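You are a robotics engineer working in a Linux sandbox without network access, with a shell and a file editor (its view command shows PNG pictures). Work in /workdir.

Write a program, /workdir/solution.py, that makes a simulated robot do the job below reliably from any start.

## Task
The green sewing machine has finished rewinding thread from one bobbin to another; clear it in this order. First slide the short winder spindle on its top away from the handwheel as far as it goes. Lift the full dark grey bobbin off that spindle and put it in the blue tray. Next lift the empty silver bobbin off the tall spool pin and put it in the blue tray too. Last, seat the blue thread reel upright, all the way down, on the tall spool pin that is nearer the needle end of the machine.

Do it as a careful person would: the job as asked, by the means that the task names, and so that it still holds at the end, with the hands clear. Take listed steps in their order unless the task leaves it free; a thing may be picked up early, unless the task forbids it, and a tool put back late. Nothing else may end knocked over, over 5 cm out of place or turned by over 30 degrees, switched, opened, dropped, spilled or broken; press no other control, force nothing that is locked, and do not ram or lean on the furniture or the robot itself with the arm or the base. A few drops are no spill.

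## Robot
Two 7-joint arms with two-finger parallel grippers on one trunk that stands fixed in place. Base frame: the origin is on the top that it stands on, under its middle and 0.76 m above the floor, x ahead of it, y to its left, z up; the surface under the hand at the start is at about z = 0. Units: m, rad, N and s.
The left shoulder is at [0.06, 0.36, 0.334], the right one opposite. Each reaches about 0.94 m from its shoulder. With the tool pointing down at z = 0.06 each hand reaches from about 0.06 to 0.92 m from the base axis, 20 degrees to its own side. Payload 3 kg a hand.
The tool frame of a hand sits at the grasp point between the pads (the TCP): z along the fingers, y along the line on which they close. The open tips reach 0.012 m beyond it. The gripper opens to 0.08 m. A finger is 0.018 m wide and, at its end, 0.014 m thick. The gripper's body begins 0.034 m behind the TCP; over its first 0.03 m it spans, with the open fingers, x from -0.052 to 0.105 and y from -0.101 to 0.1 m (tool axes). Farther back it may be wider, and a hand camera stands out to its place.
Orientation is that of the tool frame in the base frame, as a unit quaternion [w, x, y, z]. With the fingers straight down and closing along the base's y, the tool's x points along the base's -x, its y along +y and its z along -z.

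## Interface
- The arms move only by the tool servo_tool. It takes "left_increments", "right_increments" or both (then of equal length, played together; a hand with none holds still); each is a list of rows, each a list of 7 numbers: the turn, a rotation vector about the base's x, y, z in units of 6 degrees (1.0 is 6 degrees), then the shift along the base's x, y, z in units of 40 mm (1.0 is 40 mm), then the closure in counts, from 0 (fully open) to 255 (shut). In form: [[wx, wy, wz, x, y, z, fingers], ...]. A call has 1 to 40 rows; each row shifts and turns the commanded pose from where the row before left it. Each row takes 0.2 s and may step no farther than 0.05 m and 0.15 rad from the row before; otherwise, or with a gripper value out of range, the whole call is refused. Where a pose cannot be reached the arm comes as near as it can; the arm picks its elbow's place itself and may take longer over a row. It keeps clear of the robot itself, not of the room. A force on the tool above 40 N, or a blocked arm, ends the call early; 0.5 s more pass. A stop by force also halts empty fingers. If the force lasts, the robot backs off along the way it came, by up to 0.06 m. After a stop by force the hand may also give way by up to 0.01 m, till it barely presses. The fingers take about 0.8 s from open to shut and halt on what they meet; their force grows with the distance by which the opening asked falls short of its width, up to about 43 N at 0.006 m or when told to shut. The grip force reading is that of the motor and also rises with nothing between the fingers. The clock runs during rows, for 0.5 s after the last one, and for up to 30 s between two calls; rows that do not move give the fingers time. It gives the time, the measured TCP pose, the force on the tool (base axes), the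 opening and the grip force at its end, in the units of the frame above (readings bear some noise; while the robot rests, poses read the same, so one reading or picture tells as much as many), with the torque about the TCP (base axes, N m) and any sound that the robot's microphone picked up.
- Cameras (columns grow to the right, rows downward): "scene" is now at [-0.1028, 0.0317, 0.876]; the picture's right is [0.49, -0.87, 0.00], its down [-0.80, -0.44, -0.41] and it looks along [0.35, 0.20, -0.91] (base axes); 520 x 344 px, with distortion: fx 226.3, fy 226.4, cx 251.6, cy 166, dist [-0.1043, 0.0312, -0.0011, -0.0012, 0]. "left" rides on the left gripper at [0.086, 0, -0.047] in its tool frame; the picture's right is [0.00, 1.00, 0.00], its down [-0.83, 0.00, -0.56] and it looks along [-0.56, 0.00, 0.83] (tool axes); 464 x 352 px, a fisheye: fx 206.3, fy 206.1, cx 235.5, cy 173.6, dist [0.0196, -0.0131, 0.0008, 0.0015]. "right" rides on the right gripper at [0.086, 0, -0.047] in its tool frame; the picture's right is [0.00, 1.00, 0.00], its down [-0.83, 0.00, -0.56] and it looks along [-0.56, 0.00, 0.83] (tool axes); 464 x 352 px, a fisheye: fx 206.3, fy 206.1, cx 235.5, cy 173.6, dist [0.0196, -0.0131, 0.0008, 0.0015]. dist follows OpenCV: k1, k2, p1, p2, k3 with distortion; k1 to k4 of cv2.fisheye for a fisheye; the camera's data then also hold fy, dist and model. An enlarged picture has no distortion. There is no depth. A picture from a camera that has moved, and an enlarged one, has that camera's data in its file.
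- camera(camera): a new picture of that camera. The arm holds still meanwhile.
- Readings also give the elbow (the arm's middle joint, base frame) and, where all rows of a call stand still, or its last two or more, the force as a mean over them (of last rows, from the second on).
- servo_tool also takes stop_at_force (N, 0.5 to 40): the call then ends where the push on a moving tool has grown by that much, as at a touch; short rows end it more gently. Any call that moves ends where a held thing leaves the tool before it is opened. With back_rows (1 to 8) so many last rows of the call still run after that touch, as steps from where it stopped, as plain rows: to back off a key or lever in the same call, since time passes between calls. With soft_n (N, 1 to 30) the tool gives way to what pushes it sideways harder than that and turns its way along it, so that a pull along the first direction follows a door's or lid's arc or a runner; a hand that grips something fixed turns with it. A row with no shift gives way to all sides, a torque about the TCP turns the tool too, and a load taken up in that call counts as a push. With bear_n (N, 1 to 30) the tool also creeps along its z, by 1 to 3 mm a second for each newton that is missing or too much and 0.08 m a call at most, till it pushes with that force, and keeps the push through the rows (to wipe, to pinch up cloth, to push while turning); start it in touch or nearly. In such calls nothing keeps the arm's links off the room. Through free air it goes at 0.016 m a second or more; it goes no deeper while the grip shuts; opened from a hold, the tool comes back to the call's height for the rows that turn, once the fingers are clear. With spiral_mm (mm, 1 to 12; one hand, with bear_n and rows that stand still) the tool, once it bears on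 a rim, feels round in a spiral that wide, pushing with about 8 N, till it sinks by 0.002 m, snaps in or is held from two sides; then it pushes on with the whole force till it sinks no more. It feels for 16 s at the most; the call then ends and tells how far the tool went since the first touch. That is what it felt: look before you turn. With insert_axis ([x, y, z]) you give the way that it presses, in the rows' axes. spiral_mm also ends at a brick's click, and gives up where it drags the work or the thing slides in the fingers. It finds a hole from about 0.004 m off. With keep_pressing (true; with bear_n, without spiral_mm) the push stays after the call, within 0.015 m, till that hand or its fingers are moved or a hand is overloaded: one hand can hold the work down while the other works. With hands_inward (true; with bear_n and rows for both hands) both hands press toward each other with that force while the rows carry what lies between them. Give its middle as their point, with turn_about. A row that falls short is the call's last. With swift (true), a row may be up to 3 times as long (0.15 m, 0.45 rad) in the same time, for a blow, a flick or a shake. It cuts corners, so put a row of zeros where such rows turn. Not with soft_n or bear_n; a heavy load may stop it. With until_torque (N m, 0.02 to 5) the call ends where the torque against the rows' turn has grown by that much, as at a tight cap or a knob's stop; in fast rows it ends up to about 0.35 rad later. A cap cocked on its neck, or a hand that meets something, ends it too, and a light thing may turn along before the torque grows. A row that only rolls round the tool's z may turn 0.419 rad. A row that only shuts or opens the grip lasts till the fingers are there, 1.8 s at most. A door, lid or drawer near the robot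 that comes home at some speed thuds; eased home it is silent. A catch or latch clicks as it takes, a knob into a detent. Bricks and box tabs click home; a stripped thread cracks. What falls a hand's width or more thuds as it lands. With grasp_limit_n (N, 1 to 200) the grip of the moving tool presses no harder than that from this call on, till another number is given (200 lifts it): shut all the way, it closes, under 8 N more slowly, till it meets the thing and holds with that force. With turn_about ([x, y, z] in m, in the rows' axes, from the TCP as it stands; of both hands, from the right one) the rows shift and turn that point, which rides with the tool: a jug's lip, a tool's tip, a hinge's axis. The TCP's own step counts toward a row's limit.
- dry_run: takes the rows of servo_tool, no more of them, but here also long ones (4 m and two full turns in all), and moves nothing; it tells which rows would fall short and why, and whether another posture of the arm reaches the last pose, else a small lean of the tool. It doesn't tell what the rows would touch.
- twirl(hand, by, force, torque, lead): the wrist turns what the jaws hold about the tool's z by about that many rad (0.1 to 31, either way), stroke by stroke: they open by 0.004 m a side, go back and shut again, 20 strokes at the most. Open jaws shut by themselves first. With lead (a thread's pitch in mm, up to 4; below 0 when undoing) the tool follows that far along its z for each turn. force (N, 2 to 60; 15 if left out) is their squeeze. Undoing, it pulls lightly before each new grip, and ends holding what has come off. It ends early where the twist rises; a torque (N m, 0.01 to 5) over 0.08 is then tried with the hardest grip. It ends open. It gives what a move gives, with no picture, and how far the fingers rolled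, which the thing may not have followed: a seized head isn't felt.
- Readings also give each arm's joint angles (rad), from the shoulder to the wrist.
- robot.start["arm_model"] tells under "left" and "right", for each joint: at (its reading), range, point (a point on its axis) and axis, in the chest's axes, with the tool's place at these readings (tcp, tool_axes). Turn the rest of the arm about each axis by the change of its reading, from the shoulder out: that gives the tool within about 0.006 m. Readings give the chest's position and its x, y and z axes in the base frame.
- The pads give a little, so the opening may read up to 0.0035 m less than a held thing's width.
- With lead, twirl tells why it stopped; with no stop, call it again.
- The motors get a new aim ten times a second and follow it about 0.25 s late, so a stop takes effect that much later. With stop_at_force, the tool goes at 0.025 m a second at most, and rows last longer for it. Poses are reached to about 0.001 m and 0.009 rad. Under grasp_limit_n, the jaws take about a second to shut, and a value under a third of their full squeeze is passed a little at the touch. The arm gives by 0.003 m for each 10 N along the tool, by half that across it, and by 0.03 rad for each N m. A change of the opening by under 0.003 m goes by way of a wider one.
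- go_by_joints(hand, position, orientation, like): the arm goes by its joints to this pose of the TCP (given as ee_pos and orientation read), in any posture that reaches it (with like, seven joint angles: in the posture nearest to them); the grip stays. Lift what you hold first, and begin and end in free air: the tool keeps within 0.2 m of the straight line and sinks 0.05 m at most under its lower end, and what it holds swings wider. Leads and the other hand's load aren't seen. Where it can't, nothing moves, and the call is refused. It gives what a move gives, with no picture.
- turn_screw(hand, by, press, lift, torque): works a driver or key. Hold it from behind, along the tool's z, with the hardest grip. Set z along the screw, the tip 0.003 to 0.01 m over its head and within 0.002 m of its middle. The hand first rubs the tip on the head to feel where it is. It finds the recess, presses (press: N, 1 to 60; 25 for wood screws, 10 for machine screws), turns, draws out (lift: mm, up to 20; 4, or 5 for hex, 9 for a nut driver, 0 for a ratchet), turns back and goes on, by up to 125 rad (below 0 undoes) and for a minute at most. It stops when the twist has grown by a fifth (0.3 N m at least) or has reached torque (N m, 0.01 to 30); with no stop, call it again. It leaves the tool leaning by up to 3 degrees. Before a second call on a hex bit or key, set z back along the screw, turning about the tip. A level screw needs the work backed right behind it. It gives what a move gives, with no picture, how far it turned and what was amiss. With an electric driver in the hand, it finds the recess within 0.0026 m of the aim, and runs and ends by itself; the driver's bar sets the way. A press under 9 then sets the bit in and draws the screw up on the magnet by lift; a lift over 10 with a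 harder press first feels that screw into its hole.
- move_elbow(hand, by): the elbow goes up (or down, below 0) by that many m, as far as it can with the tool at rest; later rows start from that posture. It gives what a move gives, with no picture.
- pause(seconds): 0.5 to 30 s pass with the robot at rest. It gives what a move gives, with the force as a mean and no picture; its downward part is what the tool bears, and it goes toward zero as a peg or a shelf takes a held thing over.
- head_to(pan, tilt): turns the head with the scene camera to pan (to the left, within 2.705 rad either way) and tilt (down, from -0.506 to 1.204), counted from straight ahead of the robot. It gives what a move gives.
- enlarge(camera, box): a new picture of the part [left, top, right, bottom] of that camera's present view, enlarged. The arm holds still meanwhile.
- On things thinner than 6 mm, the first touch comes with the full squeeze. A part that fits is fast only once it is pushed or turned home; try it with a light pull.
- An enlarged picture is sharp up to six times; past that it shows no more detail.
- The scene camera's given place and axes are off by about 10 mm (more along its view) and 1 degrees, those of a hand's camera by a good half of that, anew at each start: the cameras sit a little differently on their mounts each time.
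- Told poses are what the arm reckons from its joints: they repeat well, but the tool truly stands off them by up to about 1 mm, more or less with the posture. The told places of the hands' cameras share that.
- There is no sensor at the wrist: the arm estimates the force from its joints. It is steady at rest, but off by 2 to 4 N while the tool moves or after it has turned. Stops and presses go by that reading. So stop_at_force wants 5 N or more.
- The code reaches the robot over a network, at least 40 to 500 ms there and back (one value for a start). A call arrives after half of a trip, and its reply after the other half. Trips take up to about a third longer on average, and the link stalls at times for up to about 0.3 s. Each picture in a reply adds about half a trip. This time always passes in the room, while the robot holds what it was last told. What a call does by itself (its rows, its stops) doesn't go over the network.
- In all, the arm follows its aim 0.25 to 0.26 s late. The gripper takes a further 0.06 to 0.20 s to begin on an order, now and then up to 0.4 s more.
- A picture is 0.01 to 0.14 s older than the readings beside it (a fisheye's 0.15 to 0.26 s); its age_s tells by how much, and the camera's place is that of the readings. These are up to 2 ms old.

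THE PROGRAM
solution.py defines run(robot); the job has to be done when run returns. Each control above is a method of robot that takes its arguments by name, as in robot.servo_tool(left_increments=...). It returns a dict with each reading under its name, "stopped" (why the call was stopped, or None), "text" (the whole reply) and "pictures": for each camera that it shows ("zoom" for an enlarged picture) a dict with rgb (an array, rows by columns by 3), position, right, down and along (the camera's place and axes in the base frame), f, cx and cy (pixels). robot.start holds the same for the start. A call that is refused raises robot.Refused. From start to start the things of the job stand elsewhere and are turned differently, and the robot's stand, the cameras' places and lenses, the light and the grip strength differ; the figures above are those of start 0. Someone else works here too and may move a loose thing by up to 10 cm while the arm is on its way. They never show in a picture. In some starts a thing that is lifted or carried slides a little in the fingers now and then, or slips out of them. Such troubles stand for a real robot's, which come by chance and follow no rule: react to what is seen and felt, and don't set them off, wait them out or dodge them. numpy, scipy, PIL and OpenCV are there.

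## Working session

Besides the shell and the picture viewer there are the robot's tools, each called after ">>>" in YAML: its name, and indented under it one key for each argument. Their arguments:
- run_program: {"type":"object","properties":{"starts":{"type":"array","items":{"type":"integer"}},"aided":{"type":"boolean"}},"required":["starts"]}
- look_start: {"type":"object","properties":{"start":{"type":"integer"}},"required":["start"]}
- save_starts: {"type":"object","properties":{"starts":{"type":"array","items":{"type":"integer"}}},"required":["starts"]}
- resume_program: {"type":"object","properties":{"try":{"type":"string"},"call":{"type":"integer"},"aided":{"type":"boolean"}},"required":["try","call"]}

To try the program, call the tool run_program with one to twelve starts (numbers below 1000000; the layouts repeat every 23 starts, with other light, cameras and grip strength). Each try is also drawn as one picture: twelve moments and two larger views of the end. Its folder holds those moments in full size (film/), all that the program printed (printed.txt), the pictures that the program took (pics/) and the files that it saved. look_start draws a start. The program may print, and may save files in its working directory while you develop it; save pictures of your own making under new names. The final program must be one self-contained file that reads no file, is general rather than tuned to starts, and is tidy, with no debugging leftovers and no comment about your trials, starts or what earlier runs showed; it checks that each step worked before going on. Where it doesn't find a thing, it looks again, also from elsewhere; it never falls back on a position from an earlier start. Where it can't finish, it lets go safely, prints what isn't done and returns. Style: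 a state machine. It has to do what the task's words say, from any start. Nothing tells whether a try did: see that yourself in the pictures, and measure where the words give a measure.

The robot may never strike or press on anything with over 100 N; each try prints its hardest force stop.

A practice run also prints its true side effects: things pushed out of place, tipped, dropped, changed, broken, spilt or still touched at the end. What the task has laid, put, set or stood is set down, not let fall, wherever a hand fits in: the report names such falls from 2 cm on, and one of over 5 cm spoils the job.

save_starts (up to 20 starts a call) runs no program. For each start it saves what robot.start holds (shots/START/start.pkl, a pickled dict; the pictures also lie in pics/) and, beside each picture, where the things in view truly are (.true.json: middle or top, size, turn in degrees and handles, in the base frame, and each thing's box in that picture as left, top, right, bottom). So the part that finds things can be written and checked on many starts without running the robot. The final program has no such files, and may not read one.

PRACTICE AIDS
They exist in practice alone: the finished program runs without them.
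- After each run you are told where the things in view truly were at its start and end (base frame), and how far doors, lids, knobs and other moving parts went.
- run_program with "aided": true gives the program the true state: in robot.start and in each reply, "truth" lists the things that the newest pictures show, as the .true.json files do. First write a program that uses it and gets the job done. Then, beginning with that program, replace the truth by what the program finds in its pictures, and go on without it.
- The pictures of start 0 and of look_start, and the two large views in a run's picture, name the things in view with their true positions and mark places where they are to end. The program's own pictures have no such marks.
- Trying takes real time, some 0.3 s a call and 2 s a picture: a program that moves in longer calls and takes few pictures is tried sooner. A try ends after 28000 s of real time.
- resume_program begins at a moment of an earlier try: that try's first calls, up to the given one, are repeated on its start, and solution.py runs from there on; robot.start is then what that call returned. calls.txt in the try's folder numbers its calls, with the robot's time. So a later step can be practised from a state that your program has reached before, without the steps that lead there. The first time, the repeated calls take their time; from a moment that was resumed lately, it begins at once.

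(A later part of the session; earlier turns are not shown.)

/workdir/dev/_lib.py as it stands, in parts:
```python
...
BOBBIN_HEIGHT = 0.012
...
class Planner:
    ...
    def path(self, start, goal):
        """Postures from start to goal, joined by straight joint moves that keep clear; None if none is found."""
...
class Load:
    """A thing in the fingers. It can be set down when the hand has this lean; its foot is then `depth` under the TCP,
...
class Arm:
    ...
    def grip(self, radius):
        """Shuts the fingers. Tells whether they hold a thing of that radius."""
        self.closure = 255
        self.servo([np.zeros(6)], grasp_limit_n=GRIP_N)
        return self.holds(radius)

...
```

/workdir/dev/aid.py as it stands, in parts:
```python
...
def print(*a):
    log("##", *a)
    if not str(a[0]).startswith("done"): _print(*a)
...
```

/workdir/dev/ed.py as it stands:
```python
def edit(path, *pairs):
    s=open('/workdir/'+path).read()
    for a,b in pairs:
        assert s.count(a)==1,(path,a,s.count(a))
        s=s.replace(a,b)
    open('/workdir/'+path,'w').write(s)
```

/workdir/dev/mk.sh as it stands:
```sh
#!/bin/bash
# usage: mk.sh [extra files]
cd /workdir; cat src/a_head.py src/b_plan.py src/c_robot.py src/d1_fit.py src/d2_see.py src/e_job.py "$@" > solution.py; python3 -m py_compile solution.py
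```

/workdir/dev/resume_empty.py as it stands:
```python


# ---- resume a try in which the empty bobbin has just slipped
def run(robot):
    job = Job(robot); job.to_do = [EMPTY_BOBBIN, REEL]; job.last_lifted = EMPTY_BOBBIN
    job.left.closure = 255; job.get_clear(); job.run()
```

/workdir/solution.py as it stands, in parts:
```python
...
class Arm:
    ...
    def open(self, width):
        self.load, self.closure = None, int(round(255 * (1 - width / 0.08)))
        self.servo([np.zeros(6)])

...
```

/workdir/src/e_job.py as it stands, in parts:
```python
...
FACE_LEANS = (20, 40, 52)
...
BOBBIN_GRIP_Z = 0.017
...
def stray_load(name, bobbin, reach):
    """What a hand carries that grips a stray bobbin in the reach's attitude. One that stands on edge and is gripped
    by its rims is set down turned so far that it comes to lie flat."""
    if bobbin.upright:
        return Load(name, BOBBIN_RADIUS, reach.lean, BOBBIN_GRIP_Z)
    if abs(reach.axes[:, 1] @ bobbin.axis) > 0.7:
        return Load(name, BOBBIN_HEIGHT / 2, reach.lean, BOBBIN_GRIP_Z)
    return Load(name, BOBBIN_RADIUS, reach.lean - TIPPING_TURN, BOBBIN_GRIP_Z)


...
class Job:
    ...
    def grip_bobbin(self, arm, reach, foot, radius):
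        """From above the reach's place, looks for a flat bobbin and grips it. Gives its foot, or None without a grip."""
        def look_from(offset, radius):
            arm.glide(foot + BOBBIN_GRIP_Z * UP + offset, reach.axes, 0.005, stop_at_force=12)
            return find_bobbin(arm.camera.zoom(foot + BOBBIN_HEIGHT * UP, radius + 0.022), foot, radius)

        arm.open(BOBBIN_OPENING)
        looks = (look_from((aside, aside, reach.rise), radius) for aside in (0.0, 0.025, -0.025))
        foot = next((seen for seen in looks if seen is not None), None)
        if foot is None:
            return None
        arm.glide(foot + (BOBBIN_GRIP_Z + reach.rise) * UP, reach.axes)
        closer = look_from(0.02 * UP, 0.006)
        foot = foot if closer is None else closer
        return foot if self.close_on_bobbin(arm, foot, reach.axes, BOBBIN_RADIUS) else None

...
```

```bash
cd /workdir; cat dev/ed.py; python3 - <<'E'
import sys; sys.path.insert(0,'dev')
from ed import edit
edit('src/e_job.py',
 ("        return Load(name, BOBBIN_HEIGHT / 2, reach.lean, BOBBIN_GRIP_Z)", "        return Load(name, BOBBIN_HEIGHT / 2, min(FACE_LEANS), BOBBIN_GRIP_Z)"),
 ('''"""From above the reach's place, looks for a flat bobbin and grips it. Gives its foot, or None without a grip."""''',
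  '''"""From above the reach's place, looks for a flat bobbin and grips it. Gives its foot, or None."""'''))
E
awk 'length>120{print FILENAME": "FNR}' src/*.py
dev/mk.sh dev/aid.py dev/resume_empty.py; ls runs | tail -12; tail -30 runs/063_start2/calls.txt | cut -c1-150; sed -n 240,252p runs/063_start2/calls.txt | cut -c1-200
```

```text
def edit(path, *pairs):
    s=open('/workdir/'+path).read()
    for a,b in pairs:
        assert s.count(a)==1,(path,a,s.count(a))
        s=s.replace(a,b)
    open('/workdir/'+path,'w').write(s)
058_start1002
059_start1008
060_start1002
061_start1008
062_start1
062_start2
062_start4
062_start5
062_start6
062_start7
063_start1
063_start2
523 789.6 s enlarge
524 790.7 s enlarge
525 791.8 s enlarge
526 792.9 s enlarge
527 793.8 s enlarge
528 795.1 s enlarge
529 796.4 s enlarge
530 797.6 s enlarge
531 799.5 s enlarge
532 801.0 s enlarge
533 802.7 s enlarge
534 807.4 s go_by_joints
535 807.5 s dry_run
536 808.5 s servo_tool
537 808.7 s camera
538 810.1 s enlarge
539 813.8 s enlarge
540 816.2 s enlarge
541 819.7 s enlarge
542 822.5 s enlarge
543 825.2 s enlarge
544 828.6 s enlarge
545 831.9 s enlarge
546 834.9 s enlarge
547 838.1 s enlarge
548 840.6 s enlarge
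549 843.1 s enlarge
550 845.8 s enlarge
551 848.7 s enlarge
552 854.9 s go_by_joints
240 398.8 s go_by_joints
241 399.1 s dry_run
242 400.1 s servo_tool
243 402.1 s servo_tool
244 405.8 s servo_tool
245 406.9 s servo_tool
246 409.3 s servo_tool
247 409.4 s dry_run
248 413.4 s servo_tool
249 417.0 s go_by_joints
250 418.2 s go_by_joints
251 420.0 s go_by_joints
252 422.2 s go_by_joints
```

>>> resume_program:
  try: "063_start2"
  call: 246

```text
start 2: the program ran to its end; ended at 912 s after 277 calls; force stops 0; side effects: bobbin bare tipped; picture: runs/064_start2/film.png
truly, at the start (base frame, m): bobbin middle [0.362, 0.129, 0.287], turned 0.0 degrees; blue bobbin tray top [0.23, -0.03, 0.003], turned 85.0 degrees; empty bobbin middle [0.39, 0.302, 0.285], turned 0.0 degrees; thread reel middle [0.243, 0.238, 0.028], turned -73.0 degrees; green sewing machine left spool pin top [0.39, 0.302, 0.279], turned -90.0 degrees; green sewing machine carry grip middle [0.368, 0.238, 0.28], turned to -0.0 degrees (shut 0.0, open 90.0); green sewing machine tension dial middle [0.315, 0.333, 0.228], turned to 60.0 degrees (shut 0.0, open 180.0); green sewing machine handwheel middle [0.37, 0.087, 0.218], turned to -0.0 degrees (shut 0.0, open 360.0); green sewing machine stitch length slider middle [0.314, 0.179, 0.223], slid to 0.022 (shut 0.0, open 0.033); green sewing machine presser foot lever middle [0.433, 0.392, 0.151], turned to 70.0 degrees (shut 0.0, open 70.0); green sewing machine middle [0.367, 0.286, 0.172], turned -90.0 degrees; green sewing machine presser foot middle [0.36, 0.394, 0.111], slid to 0.007 (shut 0.0, open 0.007)
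truly, at the end (base frame, m): green sewing machine bobbin winder middle [0.362, 0.14, 0.278], slid to 0.0 (shut 0.0, open 0.011); bobbin middle [0.244, -0.05, 0.01], turned 93.0 degrees; blue bobbin tray top [0.235, -0.029, 0.003], turned 83.0 degrees; empty bobbin middle [0.216, -0.01, 0.01], turned -29.0 degrees; thread reel middle [0.39, 0.302, 0.307], turned 56.0 degrees; green sewing machine left spool pin top [0.39, 0.302, 0.279], turned -90.0 degrees; lid middle [0.565, 0.59, 0.069], turned -90.0 degrees; green sewing machine presser foot lever middle [0.433, 0.392, 0.151], turned to 69.8 degrees (shut 0.0, open 70.0); thread cone middle [0.485, 0.62, 0.048], turned 0.0 degrees; button jar middle [0.565, 0.59, 0.037], turned -90.0 degrees; green sewing machine tension dial middle [0.316, 0.333, 0.228], turned to 60.0 degrees (shut 0.0, open 180.0); green sewing machine carry grip middle [0.368, 0.237, 0.28], turned to -0.0 degrees (shut 0.0, open 90.0); thread reel middle [0.545, 0.71, 0.028], turned 0.0 degrees
truly, parts that move: green sewing machine carry grip turns from 0 (shut) to 90 (open) degrees: -0 at the start, -0 to -0 on the way, -0 at the end; green sewing machine tension dial turns from 0 (shut) to 180 (open) degrees: 60 at the start, 60 to 60 on the way, 60 at the end; green sewing machine handwheel turns from 0 (shut) to 360 (open) degrees: -0 at the start, -0 to -0 on the way, -0 at the end; green sewing machine stitch length slider slides from 0 (shut) to 33 (open) mm: 22 at the start, 22 to 22 on the way, 22 at the end; green sewing machine presser foot lever turns from 0 (shut) to 70 (open) degrees: 70 at the start, 69.8 to 70 on the way, 69.8 at the end; green sewing machine presser foot slides from 0 (shut) to 7 (open) mm: 7 at the start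, 7 to 7 on the way, 7 at the end; green sewing machine stitch dial turns from 0 (shut) to 250 (open) degrees: 0 at the start, 0 to 0 on the way, 0 at the end; green sewing machine reverse lever slides from 0 (shut) to 12 (open) mm: -0 at the start, -0 to -0 on the way, -0 at the end
```

```bash
cd /workdir; cat runs/064_start2/printed.txt; ls runs/064_start2; cat runs/064_start2/log.txt 2>/dev/null | cut -c1-200 | head -80
```

```text
calls.txt
film
film.png
log.txt
p001_spot_machine.pkl
p002_calibrate.pkl
p003_look_for_machine.pkl
p004_look_for_machine.pkl
p005_table_views.pkl
p006_confirm_reel.pkl
p007_look_into_tray.pkl
p008_look_into_tray.pkl
p009_look_from.pkl
p010_look_from.pkl
p011_look_into_tray.pkl
p012_look_into_tray.pkl
p013_look_for_machine.pkl
p014_bobbin_views.pkl
p015_spot_bobbin.pkl
p016_spot_bobbin.pkl
p017_spot_bobbin.pkl
p018_spot_bobbin.pkl
p019_spot_bobbin.pkl
p020_spot_bobbin.pkl
p021_spot_bobbin.pkl
p022_spot_bobbin.pkl
p023_spot_bobbin.pkl
p024_spot_bobbin.pkl
p025_spot_bobbin.pkl
p026_spot_bobbin.pkl
p027_spot_bobbin.pkl
p028_spot_bobbin.pkl
p029_spot_bobbin.pkl
p030_spot_bobbin.pkl
p031_spot_bobbin.pkl
p032_spot_bobbin.pkl
p033_spot_bobbin.pkl
p034_spot_bobbin.pkl
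p035_spot_bobbin.pkl
p036_spot_bobbin.pkl
p037_spot_bobbin.pkl
p038_table_views.pkl
p039_spot_bobbin.pkl
p040_spot_bobbin.pkl
p041_spot_bobbin.pkl
p042_spot_bobbin.pkl
p043_spot_bobbin.pkl
p044_spot_bobbin.pkl
p045_spot_bobbin.pkl
p046_spot_bobbin.pkl
p047_spot_bobbin.pkl
p048_spot_bobbin.pkl
p049_spot_bobbin.pkl
p050_spot_bobbin.pkl
p051_spot_bobbin.pkl
p052_spot_bobbin.pkl
p053_spot_bobbin.pkl
p054_spot_bobbin.pkl
p055_calibrate.pkl
p056_retrieve_bobbin.pkl
p057_spot_bobbin.pkl
p058_spot_bobbin.pkl
p059_spot_bobbin.pkl
p060_spot_bobbin.pkl
p061_spot_bobbin.pkl
p062_spot_bobbin.pkl
p063_spot_bobbin.pkl
p064_spot_bobbin.pkl
p065_spot_bobbin.pkl
p066_spot_bobbin.pkl
p067_spot_bobbin.pkl
p068_spot_bobbin.pkl
p069_spot_bobbin.pkl
p070_spot_bobbin.pkl
p071_spot_bobbin.pkl
p072_spot_bobbin.pkl
p073_spot_bobbin.pkl
p074_spot_bobbin.pkl
p075_retrieve_bobbin.pkl
p076_spot_bobbin.pkl
p077_spot_bobbin.pkl
p078_spot_bobbin.pkl
p079_spot_bobbin.pkl
p080_spot_bobbin.pkl
p081_spot_bobbin.pkl
p082_spot_bobbin.pkl
p083_spot_bobbin.pkl
p084_spot_bobbin.pkl
p085_spot_bobbin.pkl
p086_spot_bobbin.pkl
p087_spot_bobbin.pkl
p088_spot_bobbin.pkl
p089_spot_bobbin.pkl
p090_spot_bobbin.pkl
p091_spot_bobbin.pkl
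p092_spot_bobbin.pkl
p093_spot_bobbin.pkl
p094_spot_bobbin.pkl
p095_spot_bobbin.pkl
p096_look_into_tray.pkl
p097_look_into_tray.pkl
p098_stow_bobbin.pkl
p099_look_into_tray.pkl
p100_look_into_tray.pkl
p101_table_views.pkl
p102_confirm_reel.pkl
p103_look_at_reel.pkl
p104_look_at_reel.pkl
p105_table_views.pkl
p106_confirm_reel.pkl
p107_look_at_reel.pkl
p108_look_at_reel.pkl
p109_seat_reel.pkl
p110_seat_reel.pkl
p111_reel_height.pkl
pics
printed.txt
solution.py
[415.3] call 3 survey w0.0503/0.0264
    p1 find_machine -> [0.3346 0.2751 0.23  ] [] 0.1s
  [436.4] approach left [0.3796 0.2751 0.46  ] yaw 0 lean 34.0 room 0.076 [-0.88 -0.54  0.84  2.03  0.29  2.08 -0.17]
    p2 mount_error -> [-0.0029  0.0013  0.0059  0.0036  0.002   0.0044] [0.78] 2.4s
    p3 find_deck -> (0.3906 0.3014 0.2) [0.83] 1.1s
  [444.1] approach left [0.4116 0.2884 0.44  ] yaw 0 lean 34.0 room 0.085 [-0.91 -0.41  0.89  2.01  0.25  2.   -0.12]
    p4 find_deck -> (0.3916 0.3012 -0.0) [0.87] 1.0s
    p5 find_tray -> (0.2297 -0.0276 -6.3) [1.0] 0.9s
    p6 find_reel -> [0.2353 0.237  0.028 ] [0. 0. 1.] [0.98] 0.7s
  [461.1] approach left [ 0.2427 -0.0811  0.15  ] yaw -76 lean 40.0 room 0.083 [ 0.29  0.81  1.06  1.87 -0.59  1.66  0.34]
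    p7 find_tray -> (0.2350 -0.0305 -6.7) [1.0] 1.3s
    p8 tray_contents -> 737 points [] 0.0s
[461.1] call 32 take_bobbin w0.0302/0.0264
  [469.4] approach left [0.3916 0.3012 0.296 ] yaw -0 lean 40.0 room 0.015 [-0.19 -0.22  0.29  2.17  0.11  1.88  0.06]
    p9 find_bobbin -> [0.3887 0.3015 0.279 ] [0.43] 1.7s
    p10 find_bobbin -> None [0.29] 1.8s
[488.8] call 48 search_bobbin w0.0156/0.0264
  [497.6] approach left [ 0.2476 -0.084   0.15  ] yaw -77 lean 40.0 room 0.057 [ 0.66  0.56  0.6   1.88 -0.33  1.53  0.1 ]
    p11 find_tray -> (0.2356 -0.0306 -6.6) [0.97] 1.4s
    p12 tray_contents -> 754 points [] 0.0s
  [505.1] approach left [0.4126 0.2882 0.46  ] yaw -0 lean 34.0 room 0.104 [ 0.17 -0.23 -0.03  1.96  0.09  2.    0.16]
    p13 find_deck -> (0.3910 0.3002 -0.2) [0.83] 1.0s
    p15 find_bobbin -> None [0.16] 1.7s
    p16 find_bobbin -> None [0.15] 1.8s
    p17 find_bobbin -> None [0.19] 1.8s
    p18 find_bobbin -> None [0.29] 1.6s
    p19 find_bobbin -> None [0.33] 1.0s
    p20 find_bobbin -> None [0.56] 1.1s
    p21 find_bobbin -> None [0.29] 1.4s
    p22 find_bobbin -> None [0.44] 1.4s
    p23 find_bobbin -> None [0.38] 1.1s
    p24 find_bobbin -> None [0.29] 1.1s
    p25 find_bobbin -> None [0.25] 1.3s
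    p26 find_bobbin -> None [0.47] 1.2s
    p27 find_bobbin -> None [0.29] 1.0s
    p28 find_bobbin -> None [0.26] 1.2s
    p29 find_bobbin -> None [0.31] 1.5s
    p30 find_bobbin -> None [0.26] 1.1s
    p31 find_bobbin -> None [0.55] 1.0s
    p32 find_bobbin -> None [0.23] 1.1s
    p33 find_bobbin -> None [0.2] 0.9s
    p34 find_bobbin -> None [0.55] 1.1s
    p35 find_bobbin -> None [0.2] 1.6s
    p36 find_bobbin -> None [0.22] 1.1s
    p37 find_bobbin -> None [0.39] 1.0s
    p39 find_bobbin -> None [0.48] 0.4s
    p39 match_bobbin_on_edge -> [-0.0747  0.2307  0.    ] yaw 65 match 0.00 [] 0.4s
    p40 find_bobbin -> None [0.44] 0.7s
    p40 match_bobbin_on_edge -> [0.052  0.1405 0.    ] yaw 75 match 0.00 [] 0.1s
    p41 find_bobbin -> None [0.51] 0.6s
    p41 match_bobbin_on_edge -> [0.445  0.2273 0.    ] yaw 0 match 0.00 [] 0.3s
    p42 find_bobbin -> None [0.36] 0.5s
    p42 match_bobbin_on_edge -> [0.4642 0.1727 0.    ] yaw 65 match 0.00 [] 0.3s
    p43 find_bobbin -> None [0.6] 0.6s
    p43 match_bobbin_on_edge -> [0.1599 0.0225 0.    ] yaw 65 match 0.85 [] 0.1s
    p44 find_bobbin -> None [0.61] 0.6s
    p44 match_bobbin_on_edge -> [0.3797 0.4343 0.    ] yaw 80 match 0.00 [] 0.2s
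    p45 find_bobbin -> None [0.6] 0.7s
    p45 match_bobbin_on_edge -> [ 0.4204 -0.0607  0.    ] yaw 85 match 0.00 [] 0.4s
    p46 find_bobbin -> None [0.44] 0.7s
    p46 match_bobbin_on_edge -> [0.3551 0.1244 0.    ] yaw 0 match 0.00 [] 0.2s
    p47 find_bobbin -> None [0.42] 0.5s
    p47 match_bobbin_on_edge -> [0.4821 0.1629 0.    ] yaw 55 match 0.00 [] 0.1s
    p48 find_bobbin -> None [0.55] 0.7s
    p48 match_bobbin_on_edge -> [0.4365 0.4202 0.    ] yaw 130 match 0.00 [] 0.3s
    p49 find_bobbin -> None [0.52] 0.6s
    p49 match_bobbin_on_edge -> [0.3827 0.3987 0.    ] yaw 5 match 0.00 [] 0.1s
    p50 find_bobbin -> None [0.44] 0.6s
    p50 match_bobbin_on_edge -> [0.2685 0.0541 0.    ] yaw 50 match 0.00 [] 0.3s
    p51 find_bobbin -> None [0.23] 0.4s
    p51 match_bobbin_on_edge -> [0.091  0.0174 0.    ] yaw 95 match 0.45 [] 0.1s
    p52 find_bobbin -> None [0.42] 0.6s
    p52 match_bobbin_on_edge -> [0.4642 0.1702 0.    ] yaw 70 match 0.00 [] 0.2s
    p53 find_bobbin -> None [0.57] 0.4s
    p53 match_bobbin_on_edge -> [0.3008 0.1592 0.    ] yaw 105 match 0.00 [] 0.1s
    p54 find_bobbin -> None [0.26] 0.7s
    p54 match_bobbin_on_edge -> [ 0.0916 -0.0279  0.    ] yaw 95 match 0.42 [] 0.3s
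[547.4] call 104 retrieve_bobbin w0.0156/0.0264
  [567.8] approach left None
  [569.9] approach right None
```

View /workdir/runs/064_start2/film.png

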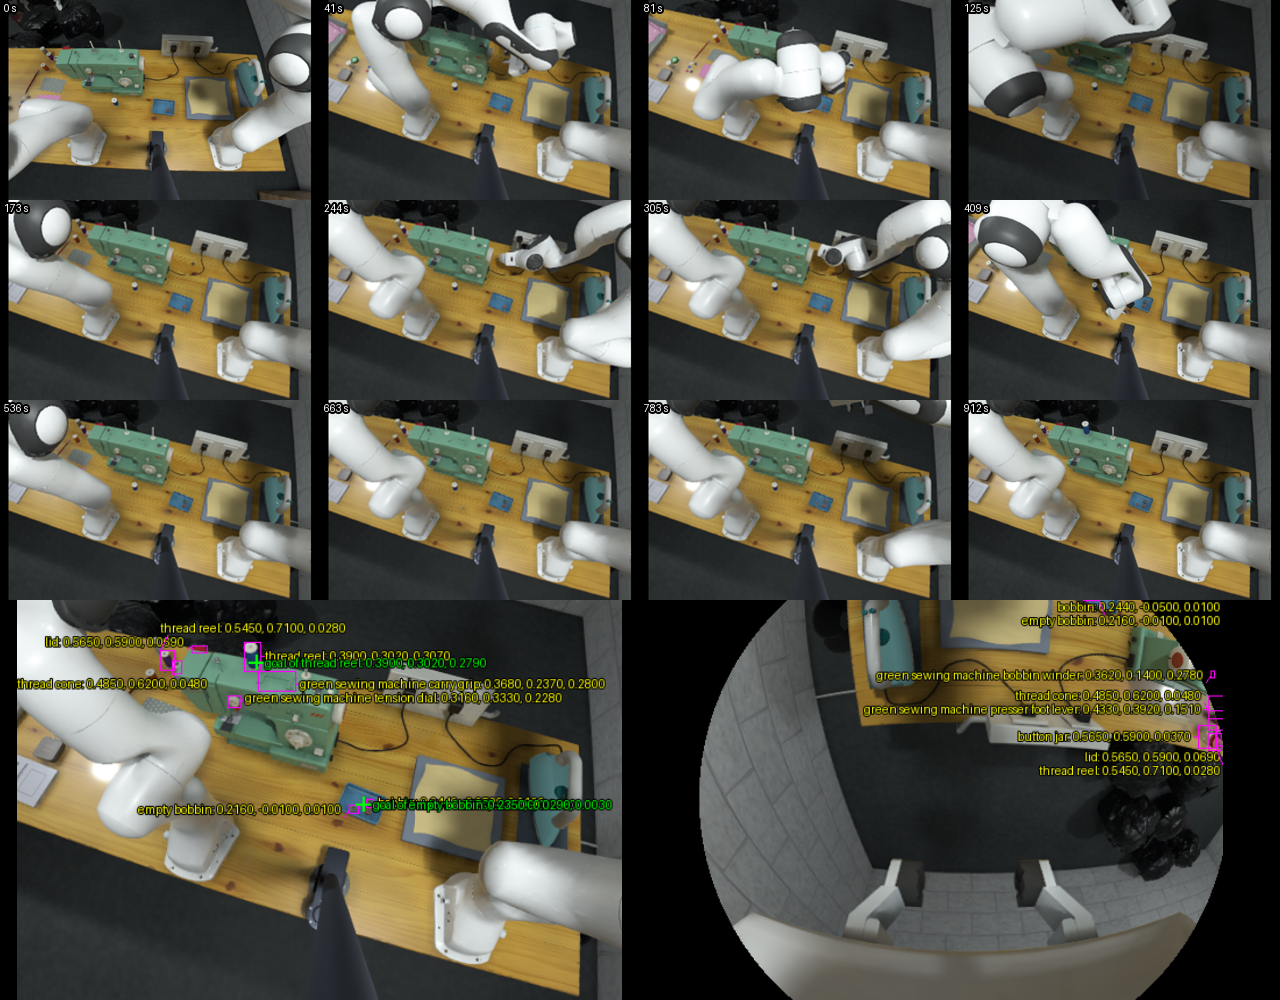

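```bash
cd /workdir; cat runs/064_start2/printed.txt; grep -v "find_bobbin -> None\|match 0.00" runs/064_start2/log.txt | cut -c1-170 | sed -n '24,200p'
```

```text
    p54 match_bobbin_on_edge -> [ 0.0916 -0.0279  0.    ] yaw 95 match 0.42 [] 0.3s
[547.4] call 104 retrieve_bobbin w0.0156/0.0264
  [567.8] approach left None
  [569.9] approach right None
  [583.0] approach right [0.1599 0.0225 0.017 ] yaw 335 lean 20.0 room 0.011 [1.02 0.1  0.27 2.69 0.84 0.43 0.94]
    p55 mount_error -> [ 0.0003  0.0012  0.0102 -0.0031  0.0022 -0.0142] [0.69] 2.6s
    p57 match_bobbin_on_edge -> [0.1583 0.0265 0.    ] yaw 65 match 0.77 [] 0.3s
    p60 match_bobbin_on_edge -> [ 0.1837 -0.024   0.    ] yaw 105 match 0.18 [] 0.3s
    p61 match_bobbin_on_edge -> [0.1594 0.025  0.    ] yaw 75 match 0.75 [] 0.3s
[637.5] call 141 move_bobbin w0.0156/0.0116
  [645.6] approach right [0.14  0.16  0.017] yaw 0 lean 20.0 room 0.018 [1.15 0.41 0.21 2.23 0.44 0.64 0.97]
    servo_tool t 651.1 at [0.1401, 0.1596, 0.017] F [-1.4, 2.3, -0.2] w 0.0116 stopped touch {}
[654.6] call 148 retrieve_bobbin w0.0156/0.0285
  [672.9] approach left [0.14  0.16  0.017] yaw 270 lean 40.0 room 0.016 [-0.35  0.44  1.52  2.8  -0.64  1.18  0.27]
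    p76 match_bobbin_on_edge -> [0.1414 0.1608 0.    ] yaw 90 match 0.78 [] 0.2s
[722.5] call 185 stow_bobbin w0.0184/0.0285
  [726.6] approach left [ 0.2293 -0.0852  0.15  ] yaw -97 lean 40.0 room 0.035 [ 0.36  0.8   1.09  1.91 -0.75  1.69  0.14]
    p96 find_tray -> (0.2349 -0.0298 -6.4) [1.0] 1.1s
    p97 tray_contents -> 740 points [] 0.0s
    p96 find_reel -> None [0.53] 1.5s
  [739.2] approach left [ 0.219  -0.0099  0.02  ] yaw -186 lean -15.0 room 0.025 [ 0.25  0.36  0.78  2.61 -0.11  0.44 -2.14]
    p98 find_tray -> (0.2362 -0.0302 -6.4) [0.95] 0.5s
    servo_tool t 744.9 at [0.2189, -0.0106, 0.0188] F [-0.2, 0.6, -0.4] w 0.0184 stopped touch {}
  [753.7] approach left [ 0.2288 -0.0844  0.15  ] yaw -96 lean 40.0 room 0.028 [ 0.83  0.48  0.51  1.95 -0.43  1.48 -0.11]
    p99 find_tray -> (0.2355 -0.0313 -6.8) [0.98] 1.1s
    p100 tray_contents -> 1123 points [] 0.0s
## done: put the empty bobbin in the tray
[753.7] call 204 take_reel w0.0255/0.0285
    p102 find_reel -> [0.2406 0.2341 0.028 ] [0. 0. 1.] [0.98] 0.8s
  [789.4] approach right [0.2406 0.2341 0.034 ] yaw 19 lean -15.0 room 0.017 [ 1.07  0.52  0.23  2.02 -0.66  0.54  1.48]
    p103 find_reel -> [0.2429 0.2377 0.028 ] [0. 0. 1.] [0.95] 0.8s
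    p104 find_reel -> [0.2426 0.2377 0.028 ] [0. 0. 1.] [0.96] 0.5s
[802.8] call 223 move_reel w0.0255/0.0287
  [813.4] approach right [0.18  0.18  0.034] yaw 40 lean -15.0 room 0.025 [ 1.05  0.38  0.27  2.29 -0.76  0.35  1.29]
    servo_tool t 821.1 at [0.1791, 0.1803, 0.0345] F [-0.5, -1.1, 0.8] w 0.0287 stopped touch {}
[824.5] call 231 take_reel w0.0255/0.0456
    p106 find_reel -> [0.1781 0.1766 0.028 ] [0. 0. 1.] [0.97] 0.6s
  [852.3] approach left [0.1781 0.1766 0.034 ] yaw -107 lean 45.0 room 0.025 [-0.37  0.42  1.55  2.81 -0.82  1.3   0.1 ]
    p107 find_reel -> [0.179  0.1816 0.028 ] [0. 0. 1.] [0.98] 0.8s
    p108 find_reel -> [0.1791 0.1814 0.028 ] [0. 0. 1.] [1.0] 0.7s
[866.0] call 250 seat_reel w0.0279/0.0456
  [879.4] approach left [0.391  0.3002 0.313 ] yaw -0 lean 45.0 room 0.019 [-0.79 -0.26  0.82  2.02  0.17  2.09 -0.05]
    p109 find_felt -> [0.3912 0.3012 0.279 ] [1.0] 0.2s
    p110 find_held_reel -> [0.4273 0.3    0.3905] [-0.002  0.001  1.   ] [0.96, 0.96] 6.6s
    servo_tool t 900.7 at [0.3893, 0.3018, 0.3126] F [0.0, 0.6, 0.0] w 0.0279 stopped touch {}
[904.2] call 268 press_reel_home w0.046/0.0456
  [908.0] approach left [0.391  0.3002 0.323 ] yaw -0 lean 34.0 room 0.019 [-0.69 -0.41  0.7   2.14  0.21  1.92 -0.1 ]
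    p111 reel_height_on_pin -> 0.0014314314802117353 [0.83, 0.9, 0.42, 0.25, 0.23] 1.7s
## done: seat the thread reel on its spool pin
[908.0] call 273 withdraw w0.046/0.0456
```

```bash
cd /workdir; dev/mk.sh; rm -rf dev/src_v9; cp -r src dev/src_v9; awk 'length>120{print FILENAME": "FNR}' solution.py; python3 -m pyflakes solution.py 2>&1 | head; python3 - <<'E'
import ast,re
src=open('solution.py').read()
t=ast.parse(src)
names=[]
for n in ast.walk(t):
    if isinstance(n,(ast.FunctionDef,ast.ClassDef)): names.append(n.name)
for n in t.body:
    if isinstance(n,ast.Assign):
        for x in ast.walk(n):
            if isinstance(x,ast.Name) and isinstance(x.ctx,ast.Store): names.append(x.id)
    if isinstance(n,(ast.Import,ast.ImportFrom)):
        names+= [a.asname or a.name for a in n.names]
print([n for n in set(names) if len(re.findall(r'\b'+n+r'\b',src))<2])
print(re.findall(r'.*(?:open\(["\']|pickle|truth|import os|time\.).*',src))
E
wc solution.py
```

```text
python3.13: No module named pyflakes
[]
[]
 1852 10962 93678 solution.py
```

>>> run_program:
  starts: [2000,2001,2002,2003,2004,2005,2006,2007,2008,2009,2010,2011]

```text
start 2000: the program ran to its end; ended at 220 s after 138 calls; force stops 0; side effects: none; picture: runs/065_start2000/film.png
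truly, at the start (base frame, m): green sewing machine bobbin winder middle [0.362, 0.179, 0.278], slid to 0.011 (shut 0.0, open 0.011); bobbin middle [0.362, 0.179, 0.287], turned 0.0 degrees; blue bobbin tray top [0.23, 0.02, 0.003], turned 85.0 degrees; empty bobbin middle [0.39, 0.352, 0.285], turned 0.0 degrees; thread reel middle [0.137, 0.172, 0.028], turned -7.0 degrees; green sewing machine left spool pin top [0.39, 0.352, 0.279], turned -90.0 degrees; green sewing machine carry grip middle [0.368, 0.288, 0.28], turned to -0.0 degrees (shut 0.0, open 90.0); green sewing machine tension dial middle [0.315, 0.383, 0.228], turned to 60.0 degrees (shut 0.0, open 180.0); green sewing machine handwheel middle [0.37, 0.137, 0.218], turned to -0.0 degrees (shut 0.0, open 360.0); green sewing machine presser foot lever middle [0.433, 0.442, 0.151], turned to 70.0 degrees (shut 0.0, open 70.0); green sewing machine stitch length slider middle [0.314, 0.229, 0.223], slid to 0.022 (shut 0.0, open 0.033); green sewing machine middle [0.367, 0.336, 0.172], turned -90.0 degrees
truly, at the end (base frame, m): bobbin middle [0.247, -0.001, 0.01], turned 86.0 degrees; blue bobbin tray top [0.23, 0.019, 0.003], turned 85.0 degrees; empty bobbin middle [0.226, 0.036, 0.01], turned 165.0 degrees; thread reel middle [0.39, 0.352, 0.307], turned 85.0 degrees; green sewing machine left spool pin top [0.39, 0.352, 0.279], turned -90.0 degrees; green sewing machine presser foot lever middle [0.433, 0.442, 0.151], turned to 69.8 degrees (shut 0.0, open 70.0); lid middle [0.565, 0.64, 0.069], turned -90.0 degrees; green sewing machine tension dial middle [0.315, 0.383, 0.228], turned to 60.0 degrees (shut 0.0, open 180.0); green sewing machine carry grip middle [0.368, 0.288, 0.28],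 turned to -0.0 degrees (shut 0.0, open 90.0); thread cone middle [0.485, 0.67, 0.048], turned 0.0 degrees; button jar middle [0.565, 0.64, 0.037], turned -90.0 degrees; green sewing machine presser foot middle [0.36, 0.444, 0.111], slid to 0.007 (shut 0.0, open 0.007)
truly, parts that move: green sewing machine bobbin winder slides from 0 (shut) to 11 (open) mm: 11 at the start, -0 to 11 on the way, -0 at the end; green sewing machine carry grip turns from 0 (shut) to 90 (open) degrees: -0 at the start, -0 to -0 on the way, -0 at the end; green sewing machine tension dial turns from 0 (shut) to 180 (open) degrees: 60 at the start, 60 to 60 on the way, 60 at the end; green sewing machine handwheel turns from 0 (shut) to 360 (open) degrees: -0 at the start, -0 to -0 on the way, 0 at the end; green sewing machine presser foot lever turns from 0 (shut) to 70 (open) degrees: 70 at the start, 69.8 to 70 on the way, 69.8 at the end; green sewing machine stitch length slider slides from 0 (shut) to 33 (open) mm: 22 at the start, 22 to 22 on the way, 22 at the end; green sewing machine presser foot slides from 0 (shut) to 7 (open) mm: 7 at the start, 7 to 7 on the way, 7 at the end; green sewing machine stitch dial turns from 0 (shut) to 250 (open) degrees: 0 at the start, 0 to 0 on the way, 0 at the end
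done: slide the winder spindle to its stop
done: put the full bobbin in the tray
done: put the empty bobbin in the tray
done: seat the thread reel on its spool pin

start 2001: the program ran to its end; ended at 308 s after 159 calls; force stops 0; side effects: none; picture: runs/065_start2001/film.png
truly, at the start (base frame, m): bobbin middle [0.362, 0.179, 0.287], turned 0.0 degrees; blue bobbin tray top [0.23, 0.02, 0.003], turned 85.0 degrees; empty bobbin middle [0.39, 0.352, 0.285], turned 0.0 degrees; thread reel middle [-0.037, 0.205, 0.028], turned 20.0 degrees; green sewing machine left spool pin top [0.39, 0.352, 0.279], turned -90.0 degrees; green sewing machine handwheel middle [0.37, 0.137, 0.218], turned to -0.0 degrees (shut 0.0, open 360.0); green sewing machine tension dial middle [0.315, 0.383, 0.228], turned to 60.0 degrees (shut 0.0, open 180.0); green sewing machine carry grip middle [0.368, 0.288, 0.28], turned to -0.0 degrees (shut 0.0, open 90.0); green sewing machine stitch length slider middle [0.314, 0.229, 0.223], slid to 0.022 (shut 0.0, open 0.033); green sewing machine run button middle [0.318, 0.383, 0.203], slid to -0.0 (shut 0.0, open 0.003); green sewing machine stitch dial middle [0.31, 0.224, 0.135], turned to 0.0 degrees (shut 0.0, open 250.0); green sewing machine reverse lever middle [0.309, 0.168, 0.102], slid to -0.0 (shut 0.0, open 0.012)
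truly, at the end (base frame, m): bobbin middle [0.247, 0.001, 0.01], turned 85.0 degrees; blue bobbin tray top [0.23, 0.02, 0.003], turned 85.0 degrees; empty bobbin middle [0.224, 0.037, 0.01], turned 165.0 degrees; thread reel middle [0.391, 0.352, 0.307], turned 35.0 degrees; green sewing machine left spool pin top [0.39, 0.352, 0.279], turned -90.0 degrees; green sewing machine presser foot lever middle [0.433, 0.442, 0.151], turned to 69.8 degrees (shut 0.0, open 70.0); lid middle [0.565, 0.64, 0.069], turned -90.0 degrees; green sewing machine tension dial middle [0.315, 0.383, 0.228], turned to 60.0 degrees (shut 0.0, open 180.0); green sewing machine carry grip middle [0.368, 0.288, 0.28], turned to -0.0 degrees (shut 0.0, open 90.0); thread cone middle [0.485, 0.67, 0.048], turned 0.0 degrees; button jar middle [0.565, 0.64, 0.037], turned -90.0 degrees; green sewing machine presser foot middle [0.36, 0.444, 0.111], slid to 0.007 (shut 0.0, open 0.007)
truly, parts that move: green sewing machine handwheel turns from 0 (shut) to 360 (open) degrees: -0 at the start, -0 to -0 on the way, -0 at the end; green sewing machine tension dial turns from 0 (shut) to 180 (open) degrees: 60 at the start, 60 to 60 on the way, 60 at the end; green sewing machine carry grip turns from 0 (shut) to 90 (open) degrees: -0 at the start, -0 to -0 on the way, -0 at the end; green sewing machine stitch length slider slides from 0 (shut) to 33 (open) mm: 22 at the start, 22 to 22 on the way, 22 at the end; green sewing machine run button slides from 0 (shut) to 3 (open) mm: -0 at the start, -0 to -0 on the way, -0 at the end; green sewing machine stitch dial turns from 0 (shut) to 250 (open) degrees: 0 at the start, 0 to 0 on the way, 0 at the end; green sewing machine reverse lever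 slides from 0 (shut) to 12 (open) mm: -0 at the start, -0 to -0 on the way, -0 at the end; green sewing machine bobbin cover slides from 0 (shut) to 27 (open) mm: 0 at the start, 0 to 0 on the way, 0 at the end
done: slide the winder spindle to its stop
done: put the full bobbin in the tray
done: put the empty bobbin in the tray
done: seat the thread reel on its spool pin

start 2002: the program ran to its end; ended at 224 s after 132 calls; force stops 0; side effects: none; picture: runs/065_start2002/film.png
truly, at the start (base frame, m): bobbin middle [0.362, 0.179, 0.287], turned 0.0 degrees; blue bobbin tray top [0.23, 0.02, 0.003], turned 85.0 degrees; empty bobbin middle [0.39, 0.352, 0.285], turned 0.0 degrees; thread reel middle [0.312, 0.087, 0.028], turned 102.0 degrees; green sewing machine left spool pin top [0.39, 0.352, 0.279], turned -90.0 degrees; green sewing machine carry grip middle [0.368, 0.288, 0.28], turned to -0.0 degrees (shut 0.0, open 90.0); green sewing machine tension dial middle [0.315, 0.383, 0.228], turned to 60.0 degrees (shut 0.0, open 180.0); green sewing machine stitch length slider middle [0.314, 0.229, 0.223], slid to 0.022 (shut 0.0, open 0.033); green sewing machine handwheel middle [0.37, 0.137, 0.218], turned to -0.0 degrees (shut 0.0, open 360.0); green sewing machine middle [0.367, 0.336, 0.172], turned -90.0 degrees; green sewing machine presser foot middle [0.36, 0.444, 0.111], slid to 0.007 (shut 0.0, open 0.007); green sewing machine stitch dial middle [0.31, 0.224, 0.135], turned to 0.0 degrees (shut 0.0, open 250.0)
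truly, at the end (base frame, m): bobbin middle [0.227, 0.037, 0.01], turned -68.0 degrees; blue bobbin tray top [0.23, 0.02, 0.003], turned 85.0 degrees; empty bobbin middle [0.238, -0.002, 0.01], turned 56.0 degrees; thread reel middle [0.39, 0.351, 0.307], turned 159.0 degrees; green sewing machine left spool pin top [0.39, 0.352, 0.279], turned -90.0 degrees; green sewing machine presser foot lever middle [0.433, 0.442, 0.151], turned to 69.8 degrees (shut 0.0, open 70.0); lid middle [0.565, 0.64, 0.069], turned -90.0 degrees; green sewing machine tension dial middle [0.316, 0.383, 0.228], turned to 60.0 degrees (shut 0.0, open 180.0); green sewing machine carry grip middle [0.368, 0.288, 0.28], turned to -0.0 degrees (shut 0.0, open 90.0); green sewing machine needle bar middle [0.347, 0.44, 0.131], slid to 0.0004 (shut 0.0, open 0.028); thread cone middle [0.485, 0.67, 0.048], turned 0.0 degrees; button jar middle [0.565, 0.64, 0.037], turned -90.0 degrees; green sewing machine presser foot middle [0.36, 0.444, 0.111], slid to 0.007 (shut 0.0, open 0.007)
truly, parts that move: green sewing machine carry grip turns from 0 (shut) to 90 (open) degrees: -0 at the start, -0 to -0 on the way, -0 at the end; green sewing machine tension dial turns from 0 (shut) to 180 (open) degrees: 60 at the start, 60 to 60 on the way, 60 at the end; green sewing machine stitch length slider slides from 0 (shut) to 33 (open) mm: 22 at the start, 22 to 22 on the way, 22 at the end; green sewing machine handwheel turns from 0 (shut) to 360 (open) degrees: -0 at the start, -0 to -0 on the way, 0 at the end; green sewing machine presser foot slides from 0 (shut) to 7 (open) mm: 7 at the start, 7 to 7 on the way, 7 at the end; green sewing machine stitch dial turns from 0 (shut) to 250 (open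) degrees: 0 at the start, 0 to 0 on the way, 0 at the end; green sewing machine bobbin cover slides from 0 (shut) to 27 (open) mm: 0 at the start, 0 to 0 on the way, 0 at the end; green sewing machine reverse lever slides from 0 (shut) to 12 (open) mm: -0 at the start, -0 to -0 on the way, -0 at the end
done: slide the winder spindle to its stop
done: put the full bobbin in the tray
done: put the empty bobbin in the tray
done: seat the thread reel on its spool pin

start 2003: the program ran to its end; ended at 308 s after 167 calls; force stops 0; side effects: none; picture: runs/065_start2003/film.png
truly, at the start (base frame, m): bobbin middle [0.362, 0.129, 0.287], turned 0.0 degrees; blue bobbin tray top [0.23, -0.03, 0.003], turned 85.0 degrees; empty bobbin middle [0.39, 0.302, 0.285], turned 0.0 degrees; thread reel middle [0.243, 0.238, 0.028], turned -73.0 degrees; green sewing machine left spool pin top [0.39, 0.302, 0.279], turned -90.0 degrees; green sewing machine handwheel middle [0.37, 0.087, 0.218], turned to -0.0 degrees (shut 0.0, open 360.0); green sewing machine carry grip middle [0.368, 0.238, 0.28], turned to -0.0 degrees (shut 0.0, open 90.0); green sewing machine stitch length slider middle [0.314, 0.179, 0.223], slid to 0.022 (shut 0.0, open 0.033); green sewing machine tension dial middle [0.315, 0.333, 0.228], turned to 60.0 degrees (shut 0.0, open 180.0); green sewing machine stitch dial middle [0.31, 0.174, 0.135], turned to 0.0 degrees (shut 0.0, open 250.0)
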